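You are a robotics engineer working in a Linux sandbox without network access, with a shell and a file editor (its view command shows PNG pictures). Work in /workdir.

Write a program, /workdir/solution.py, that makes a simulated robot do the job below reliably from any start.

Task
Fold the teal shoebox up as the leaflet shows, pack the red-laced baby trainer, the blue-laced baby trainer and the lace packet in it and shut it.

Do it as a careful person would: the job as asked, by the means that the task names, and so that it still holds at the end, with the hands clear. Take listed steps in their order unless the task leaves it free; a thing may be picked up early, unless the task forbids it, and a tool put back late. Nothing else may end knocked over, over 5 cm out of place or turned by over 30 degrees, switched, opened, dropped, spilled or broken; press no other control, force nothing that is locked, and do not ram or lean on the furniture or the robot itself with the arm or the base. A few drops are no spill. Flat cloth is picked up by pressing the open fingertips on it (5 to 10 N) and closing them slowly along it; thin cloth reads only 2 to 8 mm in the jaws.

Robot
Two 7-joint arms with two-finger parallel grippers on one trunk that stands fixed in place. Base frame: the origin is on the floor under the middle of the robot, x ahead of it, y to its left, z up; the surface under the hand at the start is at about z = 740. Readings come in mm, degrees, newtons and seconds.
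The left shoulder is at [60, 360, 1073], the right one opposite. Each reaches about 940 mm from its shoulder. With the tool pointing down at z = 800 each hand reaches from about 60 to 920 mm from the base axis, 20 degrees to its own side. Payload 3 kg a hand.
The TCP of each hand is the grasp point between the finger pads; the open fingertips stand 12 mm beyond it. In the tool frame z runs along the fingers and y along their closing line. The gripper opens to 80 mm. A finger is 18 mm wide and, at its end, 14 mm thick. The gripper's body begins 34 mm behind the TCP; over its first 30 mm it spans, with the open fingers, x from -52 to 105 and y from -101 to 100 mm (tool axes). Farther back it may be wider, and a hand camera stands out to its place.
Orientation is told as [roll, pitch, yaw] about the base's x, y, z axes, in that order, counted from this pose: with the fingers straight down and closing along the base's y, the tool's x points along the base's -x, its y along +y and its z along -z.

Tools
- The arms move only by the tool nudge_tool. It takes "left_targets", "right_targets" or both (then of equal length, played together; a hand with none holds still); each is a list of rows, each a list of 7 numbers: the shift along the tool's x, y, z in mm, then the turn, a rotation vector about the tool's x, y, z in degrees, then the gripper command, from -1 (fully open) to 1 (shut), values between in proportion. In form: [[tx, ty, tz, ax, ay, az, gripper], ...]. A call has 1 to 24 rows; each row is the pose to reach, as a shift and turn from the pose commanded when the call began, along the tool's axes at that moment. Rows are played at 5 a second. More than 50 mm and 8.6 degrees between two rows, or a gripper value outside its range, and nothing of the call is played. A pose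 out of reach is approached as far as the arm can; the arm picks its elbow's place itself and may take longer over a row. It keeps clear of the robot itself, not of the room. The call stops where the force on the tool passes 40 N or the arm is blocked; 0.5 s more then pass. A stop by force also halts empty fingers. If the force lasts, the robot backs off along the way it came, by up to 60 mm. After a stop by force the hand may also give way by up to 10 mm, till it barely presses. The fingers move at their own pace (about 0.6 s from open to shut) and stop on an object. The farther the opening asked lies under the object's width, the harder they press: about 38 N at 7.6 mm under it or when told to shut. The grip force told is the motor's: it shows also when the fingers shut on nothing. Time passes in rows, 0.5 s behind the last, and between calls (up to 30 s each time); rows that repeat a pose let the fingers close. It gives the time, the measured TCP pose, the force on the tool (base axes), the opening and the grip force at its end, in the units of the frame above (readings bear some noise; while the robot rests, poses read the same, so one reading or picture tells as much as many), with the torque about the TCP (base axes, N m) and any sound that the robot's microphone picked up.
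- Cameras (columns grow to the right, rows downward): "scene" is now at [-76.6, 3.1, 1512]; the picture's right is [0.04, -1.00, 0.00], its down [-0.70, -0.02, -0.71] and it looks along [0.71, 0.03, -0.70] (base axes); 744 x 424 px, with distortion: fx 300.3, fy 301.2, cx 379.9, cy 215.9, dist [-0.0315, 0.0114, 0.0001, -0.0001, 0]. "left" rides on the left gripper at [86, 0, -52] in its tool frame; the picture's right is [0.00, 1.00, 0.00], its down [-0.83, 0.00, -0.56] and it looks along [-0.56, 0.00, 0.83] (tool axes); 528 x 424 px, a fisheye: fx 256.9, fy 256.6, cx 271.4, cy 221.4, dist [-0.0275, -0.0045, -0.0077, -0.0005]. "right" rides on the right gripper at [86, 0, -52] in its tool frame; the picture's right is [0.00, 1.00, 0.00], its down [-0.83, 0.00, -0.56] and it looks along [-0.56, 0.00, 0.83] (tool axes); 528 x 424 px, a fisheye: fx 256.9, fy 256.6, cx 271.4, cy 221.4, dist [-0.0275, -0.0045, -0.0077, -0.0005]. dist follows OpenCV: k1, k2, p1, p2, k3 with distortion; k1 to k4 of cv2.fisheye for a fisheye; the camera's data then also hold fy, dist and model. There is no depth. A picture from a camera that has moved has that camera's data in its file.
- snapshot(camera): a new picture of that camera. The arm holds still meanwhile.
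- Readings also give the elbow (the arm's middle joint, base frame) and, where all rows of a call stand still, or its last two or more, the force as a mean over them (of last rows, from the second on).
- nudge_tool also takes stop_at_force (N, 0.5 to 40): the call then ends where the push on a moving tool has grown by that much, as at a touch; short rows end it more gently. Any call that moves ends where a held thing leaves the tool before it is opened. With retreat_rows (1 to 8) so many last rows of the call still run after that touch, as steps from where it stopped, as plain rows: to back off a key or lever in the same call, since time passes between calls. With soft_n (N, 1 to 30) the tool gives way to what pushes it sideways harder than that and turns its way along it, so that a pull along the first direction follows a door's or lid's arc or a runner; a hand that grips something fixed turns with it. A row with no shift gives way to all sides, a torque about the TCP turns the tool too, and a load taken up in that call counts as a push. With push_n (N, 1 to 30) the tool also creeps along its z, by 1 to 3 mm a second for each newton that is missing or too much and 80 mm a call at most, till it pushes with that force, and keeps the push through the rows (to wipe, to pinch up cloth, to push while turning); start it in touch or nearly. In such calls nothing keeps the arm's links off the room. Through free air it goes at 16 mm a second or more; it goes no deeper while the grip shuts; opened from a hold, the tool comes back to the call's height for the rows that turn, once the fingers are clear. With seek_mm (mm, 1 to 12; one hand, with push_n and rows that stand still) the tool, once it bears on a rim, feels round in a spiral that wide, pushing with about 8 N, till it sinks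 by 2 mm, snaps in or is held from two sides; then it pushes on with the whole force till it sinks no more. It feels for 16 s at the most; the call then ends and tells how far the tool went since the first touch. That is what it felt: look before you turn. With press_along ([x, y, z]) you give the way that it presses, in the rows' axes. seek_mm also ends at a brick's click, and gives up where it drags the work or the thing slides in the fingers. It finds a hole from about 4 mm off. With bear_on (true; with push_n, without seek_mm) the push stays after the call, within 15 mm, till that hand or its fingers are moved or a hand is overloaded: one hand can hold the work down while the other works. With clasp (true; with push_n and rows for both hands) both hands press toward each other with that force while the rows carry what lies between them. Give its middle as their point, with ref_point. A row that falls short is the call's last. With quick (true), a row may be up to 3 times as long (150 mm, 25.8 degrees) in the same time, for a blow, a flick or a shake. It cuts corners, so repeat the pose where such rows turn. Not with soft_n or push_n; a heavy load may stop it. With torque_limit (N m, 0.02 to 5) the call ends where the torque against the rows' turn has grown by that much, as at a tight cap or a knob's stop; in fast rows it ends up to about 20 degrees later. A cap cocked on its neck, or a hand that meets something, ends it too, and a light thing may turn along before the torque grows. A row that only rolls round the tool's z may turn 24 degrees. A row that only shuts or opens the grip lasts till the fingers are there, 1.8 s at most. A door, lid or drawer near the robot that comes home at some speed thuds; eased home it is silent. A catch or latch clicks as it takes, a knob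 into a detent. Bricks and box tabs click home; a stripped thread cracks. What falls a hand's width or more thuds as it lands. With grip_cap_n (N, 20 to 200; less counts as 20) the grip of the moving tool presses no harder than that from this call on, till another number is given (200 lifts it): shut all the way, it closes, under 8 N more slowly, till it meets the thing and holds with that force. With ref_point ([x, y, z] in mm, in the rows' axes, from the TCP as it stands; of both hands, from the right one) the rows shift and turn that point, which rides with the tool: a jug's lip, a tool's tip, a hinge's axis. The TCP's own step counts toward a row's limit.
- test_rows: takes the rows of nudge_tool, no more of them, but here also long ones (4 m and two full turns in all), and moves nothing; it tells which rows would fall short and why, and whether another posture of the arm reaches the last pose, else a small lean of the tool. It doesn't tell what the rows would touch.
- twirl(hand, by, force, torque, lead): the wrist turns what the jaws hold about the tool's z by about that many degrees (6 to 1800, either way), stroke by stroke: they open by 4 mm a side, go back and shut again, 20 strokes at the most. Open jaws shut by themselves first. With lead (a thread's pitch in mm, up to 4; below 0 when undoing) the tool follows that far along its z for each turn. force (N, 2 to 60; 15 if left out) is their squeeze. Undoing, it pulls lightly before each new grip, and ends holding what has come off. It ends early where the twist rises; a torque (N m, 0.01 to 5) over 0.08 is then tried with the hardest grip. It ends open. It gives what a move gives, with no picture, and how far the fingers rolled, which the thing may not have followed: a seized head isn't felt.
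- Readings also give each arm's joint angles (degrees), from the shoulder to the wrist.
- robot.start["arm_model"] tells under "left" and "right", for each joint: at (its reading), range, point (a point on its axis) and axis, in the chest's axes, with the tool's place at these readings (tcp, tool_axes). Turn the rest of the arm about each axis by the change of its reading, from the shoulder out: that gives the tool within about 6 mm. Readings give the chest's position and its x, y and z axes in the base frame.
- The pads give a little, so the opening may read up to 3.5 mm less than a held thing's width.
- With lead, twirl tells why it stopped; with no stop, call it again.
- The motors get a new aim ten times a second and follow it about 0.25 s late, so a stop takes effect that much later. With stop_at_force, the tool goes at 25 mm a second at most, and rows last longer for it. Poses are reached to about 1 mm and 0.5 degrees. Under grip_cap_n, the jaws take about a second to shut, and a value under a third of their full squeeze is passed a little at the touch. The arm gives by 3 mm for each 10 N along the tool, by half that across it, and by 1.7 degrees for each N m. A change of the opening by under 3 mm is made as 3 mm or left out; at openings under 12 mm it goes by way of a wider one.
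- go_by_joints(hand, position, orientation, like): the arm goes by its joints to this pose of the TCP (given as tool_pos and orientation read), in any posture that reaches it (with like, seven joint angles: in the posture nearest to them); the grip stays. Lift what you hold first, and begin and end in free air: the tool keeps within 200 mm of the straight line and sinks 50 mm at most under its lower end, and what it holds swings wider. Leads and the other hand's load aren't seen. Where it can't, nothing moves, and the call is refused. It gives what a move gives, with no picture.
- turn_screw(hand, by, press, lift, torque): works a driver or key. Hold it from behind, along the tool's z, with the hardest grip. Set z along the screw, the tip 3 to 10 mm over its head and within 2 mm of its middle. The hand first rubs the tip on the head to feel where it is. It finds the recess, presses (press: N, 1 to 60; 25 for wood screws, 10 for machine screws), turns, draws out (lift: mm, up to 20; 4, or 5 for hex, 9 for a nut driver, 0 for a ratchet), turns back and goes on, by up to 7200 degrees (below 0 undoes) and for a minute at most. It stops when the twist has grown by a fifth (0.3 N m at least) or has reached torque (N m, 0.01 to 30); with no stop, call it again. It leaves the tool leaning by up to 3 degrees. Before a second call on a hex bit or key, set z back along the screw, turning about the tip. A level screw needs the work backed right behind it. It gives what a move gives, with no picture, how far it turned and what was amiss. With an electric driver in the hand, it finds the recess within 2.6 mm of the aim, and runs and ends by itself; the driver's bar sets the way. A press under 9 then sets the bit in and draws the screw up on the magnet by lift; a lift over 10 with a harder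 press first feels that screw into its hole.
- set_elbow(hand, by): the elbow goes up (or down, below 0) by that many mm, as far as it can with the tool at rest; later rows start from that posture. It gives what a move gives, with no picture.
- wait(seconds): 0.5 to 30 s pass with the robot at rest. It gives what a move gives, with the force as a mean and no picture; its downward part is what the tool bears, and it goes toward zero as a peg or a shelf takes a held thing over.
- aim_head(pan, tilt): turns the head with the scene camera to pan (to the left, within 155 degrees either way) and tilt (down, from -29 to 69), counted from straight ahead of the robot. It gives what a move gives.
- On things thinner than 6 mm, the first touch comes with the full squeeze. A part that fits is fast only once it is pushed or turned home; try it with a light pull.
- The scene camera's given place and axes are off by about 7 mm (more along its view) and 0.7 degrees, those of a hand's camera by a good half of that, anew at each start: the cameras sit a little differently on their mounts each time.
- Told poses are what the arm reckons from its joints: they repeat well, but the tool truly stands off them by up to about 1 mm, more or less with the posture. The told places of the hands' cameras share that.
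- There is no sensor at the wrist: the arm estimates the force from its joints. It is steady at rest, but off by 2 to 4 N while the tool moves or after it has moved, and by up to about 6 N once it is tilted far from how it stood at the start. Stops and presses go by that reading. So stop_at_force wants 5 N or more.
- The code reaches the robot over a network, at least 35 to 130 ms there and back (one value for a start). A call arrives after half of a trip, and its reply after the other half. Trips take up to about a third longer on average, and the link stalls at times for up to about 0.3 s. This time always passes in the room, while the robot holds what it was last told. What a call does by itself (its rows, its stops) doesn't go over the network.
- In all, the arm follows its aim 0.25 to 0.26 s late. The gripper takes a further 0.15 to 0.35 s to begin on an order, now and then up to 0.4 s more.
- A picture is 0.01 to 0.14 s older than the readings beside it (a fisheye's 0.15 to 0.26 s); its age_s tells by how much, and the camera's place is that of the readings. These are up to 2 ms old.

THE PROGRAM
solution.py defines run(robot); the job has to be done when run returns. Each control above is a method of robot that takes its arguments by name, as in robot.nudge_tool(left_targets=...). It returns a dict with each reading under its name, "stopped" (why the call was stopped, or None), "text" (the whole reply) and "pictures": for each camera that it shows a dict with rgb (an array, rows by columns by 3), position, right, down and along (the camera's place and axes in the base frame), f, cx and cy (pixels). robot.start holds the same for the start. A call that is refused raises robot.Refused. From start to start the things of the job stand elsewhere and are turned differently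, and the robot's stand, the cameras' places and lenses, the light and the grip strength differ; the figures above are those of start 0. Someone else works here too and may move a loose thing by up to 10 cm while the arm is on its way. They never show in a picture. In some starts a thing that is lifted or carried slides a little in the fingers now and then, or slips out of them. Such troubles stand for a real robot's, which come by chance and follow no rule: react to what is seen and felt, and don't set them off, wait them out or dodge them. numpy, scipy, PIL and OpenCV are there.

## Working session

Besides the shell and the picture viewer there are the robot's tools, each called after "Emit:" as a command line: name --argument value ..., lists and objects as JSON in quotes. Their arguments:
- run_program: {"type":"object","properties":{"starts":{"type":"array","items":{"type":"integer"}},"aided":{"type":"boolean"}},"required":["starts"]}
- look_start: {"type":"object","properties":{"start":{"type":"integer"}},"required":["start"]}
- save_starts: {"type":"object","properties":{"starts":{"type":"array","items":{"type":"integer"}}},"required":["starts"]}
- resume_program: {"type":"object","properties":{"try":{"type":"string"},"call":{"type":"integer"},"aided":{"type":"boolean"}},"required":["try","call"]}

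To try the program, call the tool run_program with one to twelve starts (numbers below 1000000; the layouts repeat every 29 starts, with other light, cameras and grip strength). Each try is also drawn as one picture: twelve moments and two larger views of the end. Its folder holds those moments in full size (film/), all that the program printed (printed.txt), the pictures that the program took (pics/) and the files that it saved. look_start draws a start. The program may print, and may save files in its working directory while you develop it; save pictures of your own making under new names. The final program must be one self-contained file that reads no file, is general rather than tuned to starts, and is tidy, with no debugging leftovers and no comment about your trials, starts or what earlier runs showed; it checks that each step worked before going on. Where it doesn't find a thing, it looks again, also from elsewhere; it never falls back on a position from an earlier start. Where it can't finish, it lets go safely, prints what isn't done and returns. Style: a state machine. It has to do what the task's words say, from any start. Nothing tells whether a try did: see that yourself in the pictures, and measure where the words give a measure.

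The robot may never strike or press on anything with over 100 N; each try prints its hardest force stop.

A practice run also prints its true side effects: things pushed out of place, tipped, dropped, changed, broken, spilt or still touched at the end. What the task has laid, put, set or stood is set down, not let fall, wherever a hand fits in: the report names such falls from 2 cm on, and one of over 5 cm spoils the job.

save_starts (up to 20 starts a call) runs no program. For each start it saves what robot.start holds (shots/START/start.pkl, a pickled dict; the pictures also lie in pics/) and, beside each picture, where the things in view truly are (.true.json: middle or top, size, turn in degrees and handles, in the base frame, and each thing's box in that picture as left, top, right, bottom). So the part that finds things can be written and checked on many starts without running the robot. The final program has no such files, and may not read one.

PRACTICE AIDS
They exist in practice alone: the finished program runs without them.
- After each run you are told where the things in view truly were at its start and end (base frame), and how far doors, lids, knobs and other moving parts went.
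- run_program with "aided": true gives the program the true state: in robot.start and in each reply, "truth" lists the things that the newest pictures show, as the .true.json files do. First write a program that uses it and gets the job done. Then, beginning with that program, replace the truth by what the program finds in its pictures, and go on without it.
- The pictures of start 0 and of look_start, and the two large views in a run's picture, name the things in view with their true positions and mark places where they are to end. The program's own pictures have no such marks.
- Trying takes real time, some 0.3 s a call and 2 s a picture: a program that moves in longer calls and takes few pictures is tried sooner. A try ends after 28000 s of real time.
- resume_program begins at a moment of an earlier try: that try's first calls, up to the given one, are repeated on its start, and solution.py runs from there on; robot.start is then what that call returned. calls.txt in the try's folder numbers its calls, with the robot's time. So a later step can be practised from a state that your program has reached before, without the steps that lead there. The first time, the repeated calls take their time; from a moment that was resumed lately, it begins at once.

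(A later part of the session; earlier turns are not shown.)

Emit:
resume_program --try "068_start2" --call 420 --aided true

```text
start 2: the program crashed; ended at 797 s after 61 calls; force stops 0; side effects: none; picture: runs/074_start2/film.png
truly, at the start (base frame, mm): teal shoebox middle [637.0, -75.0, 747.0], turned 47.0 degrees; red-laced baby trainer middle [750.0, 226.0, 766.0], turned -160.0 degrees; teal shoebox inside top [634.0, -72.0, 748.0], turned 47.0 degrees; blue-laced baby trainer middle [749.0, -272.0, 766.0], turned 107.0 degrees; lace packet middle [470.0, -310.0, 755.0], turned 5.0 degrees; teal shoebox left inner wall middle [516.0, -202.0, 747.0], turned to -0.0 degrees (shut 90.0, open 0.0); teal shoebox left wall top middle [537.0, -180.0, 747.0], turned to -0.0 degrees (shut 90.0, open 0.0); teal shoebox left front ear middle [623.0, -210.0, 747.0], turned to -0.0 degrees (shut 90.0, open 0.0); teal shoebox left outer wall middle [558.0, -158.0, 747.0], turned to 0.0 degrees (shut 90.0, open 0.0); teal shoebox left back ear middle [503.0, -96.0, 747.0], turned to 0.0 degrees (shut 90.0, open 0.0); teal shoebox right lid wing middle [582.0, 113.0, 747.0], turned to 0.0 degrees (shut 90.0, open 0.0); teal shoebox tuck flap middle [457.0, 96.0, 747.0], turned to 0.0 degrees (shut 90.0, open 0.0); teal shoebox lid middle [515.0, 41.0, 747.0], turned to 0.0 degrees (shut 90.0, open 0.0); teal shoebox front wall middle [698.0, -133.0, 747.0], turned to 0.0 degrees (shut 90.0, open 0.0); teal shoebox back wall middle [576.0, -17.0, 747.0], turned to -0.0 degrees (shut 90.0, open 0.0); teal shoebox right back ear middle [651.0, 60.0, 747.0], turned to 0.0 degrees (shut 90.0, open 0.0)
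truly, at the end (base frame, mm): teal shoebox middle [516.0, 19.0, 747.0], turned -87.0 degrees; red-laced baby trainer middle [515.0, 76.0, 768.0], turned -89.0 degrees; blue-laced baby trainer middle [519.0, -27.0, 768.0], turned -90.0 degrees; lace packet middle [519.0, 22.0, 757.0], turned 91.0 degrees; teal shoebox left lid wing middle [508.0, 97.0, 820.0], turned to 88.5 degrees (shut 90.0, open 0.0); teal shoebox right lid wing middle [516.0, -57.0, 820.0], turned to 92.5 degrees (shut 90.0, open 0.0); teal shoebox tuck flap middle [457.0, 17.0, 862.0], turned to 48.7 degrees (shut 90.0, open 0.0); teal shoebox left wall top middle [512.0, 103.0, 804.0], turned to 88.7 degrees (shut 90.0, open 0.0); teal shoebox right wall top middle [520.0, -64.0, 804.0], turned to 88.4 degrees (shut 90.0, open 0.0); teal shoebox lid middle [526.0, 20.0, 836.0], turned to 53.1 degrees (shut 90.0, open 0.0); teal shoebox left outer wall middle [512.0, 105.0, 776.0], turned to 89.6 degrees (shut 90.0, open 0.0); teal shoebox right outer wall middle [520.0, -66.0, 776.0], turned to 89.5 degrees (shut 90.0, open 0.0); teal shoebox front wall middle [460.0, 17.0, 775.0], turned to 90.9 degrees (shut 90.0, open 0.0); packing kit board middle [614.0, 3.0, 743.0], turned -90.0 degrees
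truly, parts that move: teal shoebox left inner wall turns from 90 (shut) to 0 (open) degrees: -0 at the start, -0 to 91.6 on the way, 91.5 at the end; teal shoebox left wall top turns from 90 (shut) to 0 (open) degrees: -0 at the start, -0 to 88.8 on the way, 88.7 at the end; teal shoebox left front ear turns from 90 (shut) to 0 (open) degrees: -0 at the start, -0 to -0 on the way, -0 at the end; teal shoebox left outer wall turns from 90 (shut) to 0 (open) degrees: 0 at the start, 0 to 89.6 on the way, 89.6 at the end; teal shoebox left back ear turns from 90 (shut) to 0 (open) degrees: 0 at the start, 0 to 0 on the way, 0 at the end; teal shoebox right lid wing turns from 90 (shut) to 0 (open) degrees: 0 at the start, 0 to 172 on the way, 92.5 at the end; teal shoebox tuck flap turns from 90 (shut) to 0 (open) degrees: 0 at the start, -0.5 to 99.9 on the way, 48.7 at the end; teal shoebox lid turns from 90 (shut) to 0 (open) degrees: 0 at the start, -1.5 to 87.6 on the way, 53.1 at the end
,0,1]g80.0 |r[10,46,174]F[1,2,1]g49.8 clicks 0
>> 447 ([-1.0, 7.0], -3, 0) Lwing=96.0 lid=4.4 Rwing=92.6 tuck=96.1 |l[-74,30,125]F[4,1,2]g80.0 |r[10,46,174]F[0,2,1]g49.9 clicks 0
>> 448 ([-1.0, 7.0], -3, 0) Lwing=96.0 lid=4.5 Rwing=92.6 tuck=96.1 |l[-230,30,200]F[3,0,1]g80.0 |r[10,46,174]F[-1,1,0]g49.9 clicks 0
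>> 449 ([-0.0, 11.0], -1, 0) Lwing=96.0 lid=53.5 Rwing=92.6 tuck=97.4 |l[-230,31,199]F[2,0,2]g80.0 |r[11,-13,109]F[-1,1,0]g51.8 clicks 0
>> 450 ([-0.0, 14.0], 0, 0) Lwing=93.8 lid=72.0 Rwing=92.5 tuck=72.9 |l[-230,31,199]F[2,1,2]g80.0 |r[11,-18,89]F[1,0,0]g55.1 clicks 0
>> 451 ([-0.0, 10.0], 0, 0) Lwing=93.7 lid=71.1 Rwing=92.5 tuck=59.6 |l[-230,31,199]F[2,0,2]g80.0 |r[11,-26,89]F[0,1,-1]g70.3 clicks 0
>> 452 ([-0.0, 10.0], 0, 0) Lwing=88.6 lid=87.0 Rwing=92.5 tuck=52.3 |l[-230,31,199]F[2,1,2]g80.0 |r[11,-29,73]F[-2,0,4]g70.0 clicks 0
>> 453 ([-0.0, 10.0], 0, 0) Lwing=88.5 lid=87.5 Rwing=92.5 tuck=50.1 |l[-230,31,199]F[2,0,2]g80.0 |r[10,-29,72]F[-2,-2,6]g70.0 clicks 0
>> 454 ([-0.0, 10.0], 0, 0) Lwing=88.5 lid=87.5 Rwing=92.5 tuck=49.0 |l[-230,31,199]F[2,1,2]g80.0 |r[10,-29,72]F[-4,-1,9]g69.8 clicks 0
>> 455 ([-0.0, 10.0], 0, 0) Lwing=88.5 lid=87.6 Rwing=92.5 tuck=47.9 |l[-230,31,200]F[2,1,2]g80.0 |r[10,-29,72]F[-4,-1,9]g70.0 clicks 0
>> 456 ([-0.0, 10.0], 0, 0) Lwing=88.5 lid=87.6 Rwing=92.5 tuck=46.9 |l[-230,31,200]F[2,1,2]g80.0 |r[10,-29,72]F[-2,-2,10]g70.0 clicks 0
>> 457 ([1.0, 9.0], 0, 0) Lwing=88.5 lid=53.1 Rwing=92.5 tuck=48.7 |l[-230,31,199]F[3,1,2]g80.0 |r[241,-40,201]F[-1,2,-2]g80.0 clicks 0
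>> 459 ([1.0, 9.0], 0, 0) Lwing=88.5 lid=53.1 Rwing=92.5 tuck=48.7 |l[-139,7,265]F[0,2,1]g80.0 |r[240,-40,201]F[-1,2,-2]g80.0 clicks 0
>> 461 ([1.0, 9.0], 0, 0) Lwing=88.5 lid=53.1 Rwing=92.5 tuck=48.7 |l[-139,7,264]F[1,1,1]g80.0 |r[140,-6,265]F[0,1,-1]g80.0 clicks 0
  box 463 [516.  19.] -87.3 ('err', [-0.1, 0.0], -0.3) m0.034 lid=54/53 tuck=49/49 back=91/91 Lwing=46/88 Rwing=47/92
Traceback (most recent call last):
  File "solution.py", line 1643, in run
    job.lid()
    ~~~~~~~^^
  File "solution.py", line 1457, in lid
    self.check(slack=5)
    ~~~~~~~~~~^^^^^^^^^
  File "solution.py", line 1158, in check
    raise Trouble(f"the crease '{name}' is not folded far enough")
<run_path>.Trouble: the crease 'lid' is not folded far enough
```

```bash
cd /workdir && ls && cat mk.sh && wc -l src/*.py
```

```text
__pycache__
dev
mk.sh
pics
runs
shots
solution.py
src
src_048
src_067
start0
#!/bin/bash
# ./mk.sh [final | RESUME_PKL|- STOP ATTEMPTS]
cd /workdir
if [ "$1" = final ]; then cat src/*.py > solution.py; else
R=None; [ -n "$1" ] && [ "$1" != - ] && R="'/workdir/runs/$1'"
(cat src/*.py; echo "RESUME=$R; STOP=${2:-99}; ATTEMPTS=${3:-5}"; cat dev/rec.py; [ -n "$4" ] && cat $4) > solution.py; fi
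python3 -m py_compile solution.py
   82 src/10_geom.py
   56 src/15_box.py
   33 src/18_chain.py
  139 src/20_arms.py
   89 src/25_view.py
  139 src/28_shape.py
   87 src/29_goods.py
  156 src/30_eyes.py
  347 src/40_moves.py
  362 src/50_job.py
   26 src/60_run.py
 1516 total
```

```bash
cd /workdir && cat src/50_job.py
```

```text
SIDE = {"left": "L", "right": "R"}
GRIP = -20          # the goods are taken this far behind their middle


class Job:
    """The states of the job. Each acts on the box as last seen, and ends with a look that checks its work."""

    def __init__(self, robot):
        self.arms = Arms(robot)
        self.eyes = Eyes(robot, self.arms)
        self.moves = Moves(self.arms)
        self.box = None
        self.goods = []         # those that lie on the board
        self.places = {}        # where across the box the packed ones lie
        self.aims = {}          # the creases being worked on, and the angles they are to have

    def look(self, at=None, hands=HANDS):
        """Find the box, expected `at` a place, with the creases being worked on folded or not."""
        at = at or self.box
        before = Box(at.origin, at.yaw, {**dict.fromkeys(self.aims, 0), **self.box.folds})
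        self.box = self.eyes.box(*([before.changed(**self.aims)] if self.aims else []), before, hands=hands)

    def check(self, slack=25):
        """Look whether the creases being worked on are folded."""
        self.look()
        for name, angle in self.aims.items():
            if self.box.folds[name] < angle - slack:
                raise Trouble(f"the crease '{name}' is not folded far enough")
        self.aims = {}

    def angle(self, crease):
        return self.box.folds.get(crease, 0)

    def spots(self, aheads, asides):
        """Places for the box with its front to the robot, the preferred ones first."""
        edge = self.eyes.edge
        return [Frame(edge((ahead, aside, 0)), edge.yaw - 90) for aside in asides for ahead in aheads]

    @staticmethod
    def room(place, low, high, goods):
        """How far the goods are from the rectangle `low` to `high` of that place; below zero if they are in it."""
        points = place.local(np.vstack([good.points() for good in goods] or [np.full((1, 3), 1e4)]))[:, :2]
        beyond = np.maximum(np.array(low) - points, points - high)
        return (np.linalg.norm(np.maximum(beyond, 0), axis=1) + np.minimum(beyond.max(1), 0)).min()

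    def roomy(self, places, low, high, clear, goods=None):
        """The first place whose rectangle is `clear` mm off the goods, else the roomiest."""
        return max(places, key=lambda place: min(clear, self.room(place, low, high, goods or self.goods)))

    def at(self, goal, near, straight):
        return np.linalg.norm(self.box.origin - goal.origin) < near and abs(wrap(self.box.yaw - goal.yaw)) < straight

    def bring(self, goal, near=18, straight=5):
        """Carry the box by its front wall, unless it stands there already."""
        if not self.at(goal, near, straight):
            if not -125 < wrap(self.box.yaw) < 25:
                raise Trouble("the box's front wall is out of reach")
            self.moves.carry(self.box, goal)
            self.look(goal)
            if not self.at(goal, near, straight):
                raise Trouble("the box has not come along")

    def drag(self, goal_for, near, straight):
        """Drag the flat blank stroke by stroke, with a look after each."""
        for _ in range(25):
            goal = goal_for(self.box)
            if np.linalg.norm(goal(HUB) - self.box(HUB)) < near and abs(wrap(goal.yaw - self.box.yaw)) < straight:
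                return
            self.moves.stroke(self.box, goal, self.eyes.edge)
            views = [self.eyes.view(hand) for hand in HANDS]
            self.box = self.eyes.best([self.box.centred(views)], views)
        raise Trouble("the blank does not follow the fingertips")

    def over_edge(self):
        """The place where the blank's left side juts over the table's edge, so that a finger gets under it."""
        return Frame(self.eyes.edge((32, -30, 0)), self.eyes.edge.yaw)

    def survey(self):
        self.box = self.eyes.survey()
        self.goods = self.eyes.goods()
        self.look()

    def front_wall(self):
        goal = self.over_edge()
        if self.angle("front") > 40:
            return self.check()
        if abs(wrap(self.box.yaw - goal.yaw)) > 12:
            hub = self.roomy(self.spots((135, 120, 105), (0, -25, 25, -50, 50)), (0, 0), (0, 0), 245).origin

            def about(yaw):
                return Frame(hub - turn(UP, yaw) @ HUB, yaw)

            self.drag(lambda now: about(now.yaw), 25, 180)
            self.drag(lambda now: about(goal.yaw), 40, 8)
        self.drag(lambda now: goal, 3.5, 1.2)
        self.look()
        if not self.at(goal, 8, 2.5):
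            raise Trouble("the blank is not at the table's edge")
        self.aims = dict(front=65)
        self.moves.fold_front(self.box)
        self.check()

    def back_wall(self):
        self.bring(self.over_edge(), 7, 2.5)
        self.aims = dict(back=84, lid=2, tuck=8, Lbe=-12, Rbe=-12)
        self.moves.fold_back(self.box)
        self.check()

    def ears(self, hand):
        self.bring(self.roomy(self.spots((105, 90), (100, 75, 50, 25)), (-205, -130), (205, 120), 10))
        self.aims = {"front": 60, "back": 65, SIDE[hand] + "fe": 88, SIDE[hand] + "be": 86}
        self.moves.fold_ears(hand, self.box)
        self.check()

    def side_wall(self, hand):
        asides = (100, 75, 50) if hand == "right" else (-40, -20)
        places = self.spots((105, 90), asides)
        if self.at(places[0], 55, 5) and hand == "right":
            places.insert(0, self.box)
        self.bring(self.roomy(places, (-250, -62), (250 if hand == "right" else 100, 62), 10))
        self.moves.pinch_front(OTHER[hand], self.box)
        if self.angle("back") < 86 and hand == "right":
            self.moves.right_back_wall(hand, self.box)
        if self.angle(SIDE[hand] + "out") < 70:
            self.arms.clicks = 0
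        self.aims = {"front": 90, "back": 89, **{SIDE[hand] + name: 90 for name in ("fe", "be", "out", "top", "in")}}
        self.moves.roll_side(hand, self.box)
        self.moves.lock_side(hand, self.box)
        self.moves.leave_front(OTHER[hand], self.box)
        self.check()

    def outside(self, good):
        return np.any(abs(self.box.local(good.origin)[:2]) > (85, 56))

    def find(self, name):
        """The thing of that name on the board, looked for from several sides."""
        for lookout in ((290, 150, -90), (140, 80, -90), (330, 260, -90), (200, 200, 60)):
            self.goods = [good for good in self.eyes.goods(*lookout) if self.outside(good)]
            for wanted in aliases(name):
                for good in self.goods:
                    if good.name == wanted:
                        return Good(name, good.origin, good.yaw, good.roll)
        raise Trouble(f"the {name} is not to be seen")

    def passable(self, goal):
        """Whether the folded box can slide there without pushing one of the goods."""
        rooms = [self.room(Frame(origin, goal.yaw), (-87, -58), (87, 58), self.goods)
                 for origin in np.linspace(self.box.origin, goal.origin, 12)]
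        return min(rooms) > min(rooms[0], 8) - 2

    def make_room(self, good):
        """Slide the box so that the hand, turned any way over the thing, clears the upright lid."""
        ahead, aside, _ = self.eyes.edge.local(self.box.origin)
        places = [self.box] * int(65 < ahead < 150 and abs(aside) < 170 and abs(wrap(self.box.yaw + 90)) < 10)
        places += filter(self.passable, self.spots((105, 80, 130), (0, 35, -35, 70, -70, 100, -100, 150, -150)))
        goal = self.roomy(places or [self.box], (-127, -40), (127, 60), 105, [good])
        if goal is not self.box:
            self.moves.slide("left" if self.box.local(goal.origin)[0] < 0 else "right", self.box, goal)
            self.look(goal)

    def over(self, hand, good, height):
        """Waypoints that turn the hand over the thing, its camera on the side of the grip, or as near so as it can."""
        ends = (0, 180) if good.name == PACKET else (0,)
        for askew in (0, 8, -8, 16, -16, 24, -24):
            for end in sorted(ends, key=lambda end: abs(wrap(good.yaw + end + 90))):
                turned = Good(good.name, good.origin, good.yaw + end, good.roll)
                ways = self.arms.turning(hand, turned.way((0, GRIP, height), attitude(askew - 90), 60, 30))
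                if ways:
                    return turned, ways
        raise Trouble(f"the {good.name} is out of reach")

    def take(self, hand, good):
        """Come down on the thing in steps, looking anew at each, and grip it."""
        arms, heights = self.arms, [265, 120, 62]
        for _ in range(8):
            good, ways = self.over(hand, good, heights[0])
            arms.go(hand, *ways, Way())
            seen = good if heights[0] == 265 else self.eyes.again(hand, good)
            if seen is None:
                raise Trouble(f"the {good.name} is no longer where it was")
            steady = np.linalg.norm(seen.origin - good.origin) < 12
            good = Good(good.name, seen.origin, seen.yaw, seen.roll)
            if steady and len(heights) == 1:
                break
            if not steady:
                arms.go(hand, Way(np.array([*arms.aim[hand][0][:2], BOARD + 120]), step=25))
                if np.linalg.norm(np.maximum(abs(self.box.local(good.origin)[:2] - (0, 10)) - (127, 50), 0)) < 125:
                    raise Trouble(f"the {good.name} has come too near the box")
            heights = heights[1:] if steady else [120, 62]
        else:
            raise Trouble(f"the {good.name} does not stay in its place")
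        height = 21 if good.name == PACKET or good.roll else 28.5
        good, ways = self.over(hand, good, 62)
        grip = Way(ways[-1].position - (62 - height) * UP, ways[-1].axes, step=5)
        if arms.go(hand, *ways, grip, stop_at_force=9):
            raise Trouble(f"the fingers have met the {good.name} too early")
        arms.go(hand, Way(gap=0), grip_cap_n=20)
        if not 12 < arms.gap(hand) < 46:
            raise Trouble(f"the {good.name} is not between the fingers")
        arms.laden = hand
        return Load(self.eyes, hand, good, good.way((0, GRIP, height), DOWN))

    def stage(self, hand):
        """A free spot on the board beside the box."""
        side = self.box.side(hand)
        places = [Frame(side((u, v, 0)), side.yaw) for u in (265, 320) for v in (-10, 60, 130)]
        return self.roomy(places, (-48, -60), (48, 60), 8)

    def release(self, hand):
        self.arms.laden = None
        self.arms.go(hand, Way(gap=self.arms.gap(hand) + 8), Way(), Way(), grip_cap_n=200)

    def put_in(self, load):
        """Carry the thing, low over the board and round the lid, into the box."""
        arms, box, hand, name = self.arms, self.box, load.hand, load.good.name
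        side, carried = box.side(hand), arms.aim[hand][0][2] - BOARD + 24
        free = -np.sign(self.places[RED]) if name == BLUE else side.mirror
        across = 0 if name == PACKET else free * min(36, 49.5 - arms.gap(hand) / 2)
        arms.go(hand, arms.shift(hand, 24 * UP, 8))
        if side.local(arms.aim[hand][0])[1] > 130:
            arms.go(hand, Way(side((265, 130, carried)), step=25))
        route = arms.turning(hand, side.way((265, -30, carried), DOWN, 0, 25))
        if not route:
            raise Trouble(f"the {name} cannot be turned toward the box")
        arms.go(hand, *route, Way())
        over = 70 - load.corners()[:, 2].min()
        arms.go(hand, side.way((170, GRIP - 2, over), DOWN, 0, 20), box.way((across, GRIP - 2, over), DOWN, 0, 20))
        corners = load.corners()
        along, sole = 2.5 - (corners[:, 1].min() + corners[:, 1].max()) / 2, corners[:, 2].min()
        if not arms.go(hand, box.way((across, along, over - 5), DOWN, 0, 4), box.way((across, along, 49 - sole), DOWN, 0, 4),
                       Way(), stop_at_force=8):
            load.corners()
        bottom = box.way((across, along, max(28, CARD - sole - 1)), DOWN, 0, 4)
        for _ in range(2):
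            arms.go(hand, bottom, stop_at_force=7)
            if arms.position(hand)[2] < bottom.position[2] + 6:
                break
        else:
            raise Trouble(f"the {name} does not go down into the box")
        self.release(hand)
        arms.go(hand, box.way((across, along, 110), DOWN, step=14), side.way(BESIDE, DOWN, step=40))

    def lift_out(self, name, ends):
        """Take a thing that lies on the box or askew in it by its front part, and set it down on the board."""
        arms, (front, back) = self.arms, ends
        hand = "left" if front[0] < 0 else "right"
        side, point = self.box.side(hand), np.array([front[0], front[1] + 8, max(28, front[2] + 4)])
        axes = attitude(np.clip(wrap(np.degrees(np.arctan2(back[1] - front[1], back[0] - front[0])) - 90, 180), -30, 30) - 90)
        self.moves.stand_aside(OTHER[hand], self.box)
        arms.go(hand, side.way((200, -40, 265), DOWN, 44, 40), side.way((200, -40, 140), DOWN, 44, 40),
                self.box.way((*point[:2], 140), axes, 44, 30), self.box.way(point + 35 * UP, axes, 44, 20))
        arms.go(hand, self.box.way(point, axes, 44, 4), stop_at_force=10)
        arms.go(hand, Way(gap=0), grip_cap_n=20)
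        arms.laden = hand
        self.let_go()
        self.look()

    def packed(self, name):
        """Whether the last look showed the thing lying in its place: a trainer along a side, the packet between them."""
        ends = self.eyes.at_box(name, self.box)
        if ends is None:
            return False
        across, _, height = ends.T
        self.places[name] = across.mean()
        if name == PACKET:
            return max(abs(across)) < 22 and max(height) < 32
        apart = name == RED or abs(self.places[BLUE] - self.places[RED]) > 55
        return apart and min(across * np.sign(across[0])) > 22 and np.ptp(across) < 22 and np.all(height < (42, 36))

    def pack(self, name):
        if self.packed(name):
            return
        ends = self.eyes.at_box(name, self.box)
        if ends is not None:
            self.lift_out(name, ends)
        good = self.find(name)
        self.make_room(good)
        hand = "left" if self.box.local(good.origin)[0] < 0 else "right"
        self.moves.stand_aside(OTHER[hand], self.box)
        self.goods = [other for other in self.goods if np.linalg.norm(other.origin - good.origin) > 1]
        self.put_in(self.take(hand, good))
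        self.look()
        if not self.packed(name):
            raise Trouble(f"the {name} does not lie in its place")

    def spread(self):
        self.moves.stand_aside("left", self.box)
        self.moves.spread_trainers("right", self.box, (self.places[RED] + self.places[BLUE]) / 2)
        self.look()
        if not (self.packed(RED) and self.packed(BLUE)) or abs(self.places[RED] - self.places[BLUE]) < 82:
            raise Trouble("the trainers have not made room")

    def wings(self):
        """One hand holds the lid while the other folds a wing. The left one ends holding the lid by its wing."""
        moves, goal = self.moves, self.spots((105,), (0,))[0]
        if not self.at(goal, 45, 8):
            moves.slide("right", self.box, goal)
            self.look(goal)
        self.aims = dict(Lwing=100, Rwing=92)
        moves.stand_aside("left", self.box)
        moves.pinch_tuck("right", self.box)
        moves.fold_wing("left", self.box)
        moves.leave_tuck("right")
        moves.fold_wing("right", self.box)
        moves.leave_wing("right", self.box)
        self.box, self.aims = self.box.changed(Lwing=170, Rwing=92), {}
        self.look(hands=("right",))

    def lid(self):
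        moves = self.moves
        self.box = self.box.changed(Lwing=93)
        self.aims = dict(lid=89, tuck=90)
        if self.angle("lid") < 15:
            if self.arms.gap("left") > 30:
                moves.fold_wing("left", self.box)
            moves.fold_tuck("right", self.box)
            moves.leave_wing("left", self.box, straighten=True)
            moves.lower_lid("right", self.box)
        else:
            moves.stand_aside("left", self.box)
            if self.angle("lid") < 62:
                moves.catch_lid("right", self.box)
            else:
                self.arms.go("right", moves.on_lid("right", self.box, 0, 55, 25))
        moves.tuck_in("right", self.box)
        moves.press_lid("right", self.box)
        self.check(slack=5)

    def let_go(self):
        """Set down what a hand still holds, and take both hands out of the way."""
        arms, hand = self.arms, self.arms.laden
        arms.resync()
        arms.laden = None
        if hand and arms.gap(hand) > 8:
            across, along, height = self.box.local(arms.position(hand))
            if abs(across) < 200 and along < 70:
                height = max(120, height + 25)
                arms.go(hand, Way(np.array([*arms.position(hand)[:2], BOARD + height]), step=12),
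                        self.box.side(hand).way((200, GRIP - 5, height), DOWN, step=25),
                        self.stage(hand).way((0, GRIP, 85), DOWN, step=20))
            arms.go(hand, Way(np.array([*arms.aim[hand][0][:2], BOARD + 19]), step=5), stop_at_force=12)
            self.release(hand)
        self.moves.withdraw()


STATES = [
    ("find the blank", Job.survey),
    ("raise the front wall", Job.front_wall),
    ("raise the back wall", Job.back_wall),
    ("fold the left ears in", lambda job: job.ears("left")),
    ("fold the right ears in", lambda job: job.ears("right")),
    ("roll and lock the right wall", lambda job: job.side_wall("right")),
    ("roll and lock the left wall", lambda job: job.side_wall("left")),
    ("pack the red-laced trainer", lambda job: job.pack(RED)),
    ("pack the blue-laced trainer", lambda job: job.pack(BLUE)),
    ("make room between the trainers", Job.spread),
    ("pack the lace packet", lambda job: job.pack(PACKET)),
    ("fold the wings in", Job.wings),
    ("shut the lid", Job.lid),
]
```

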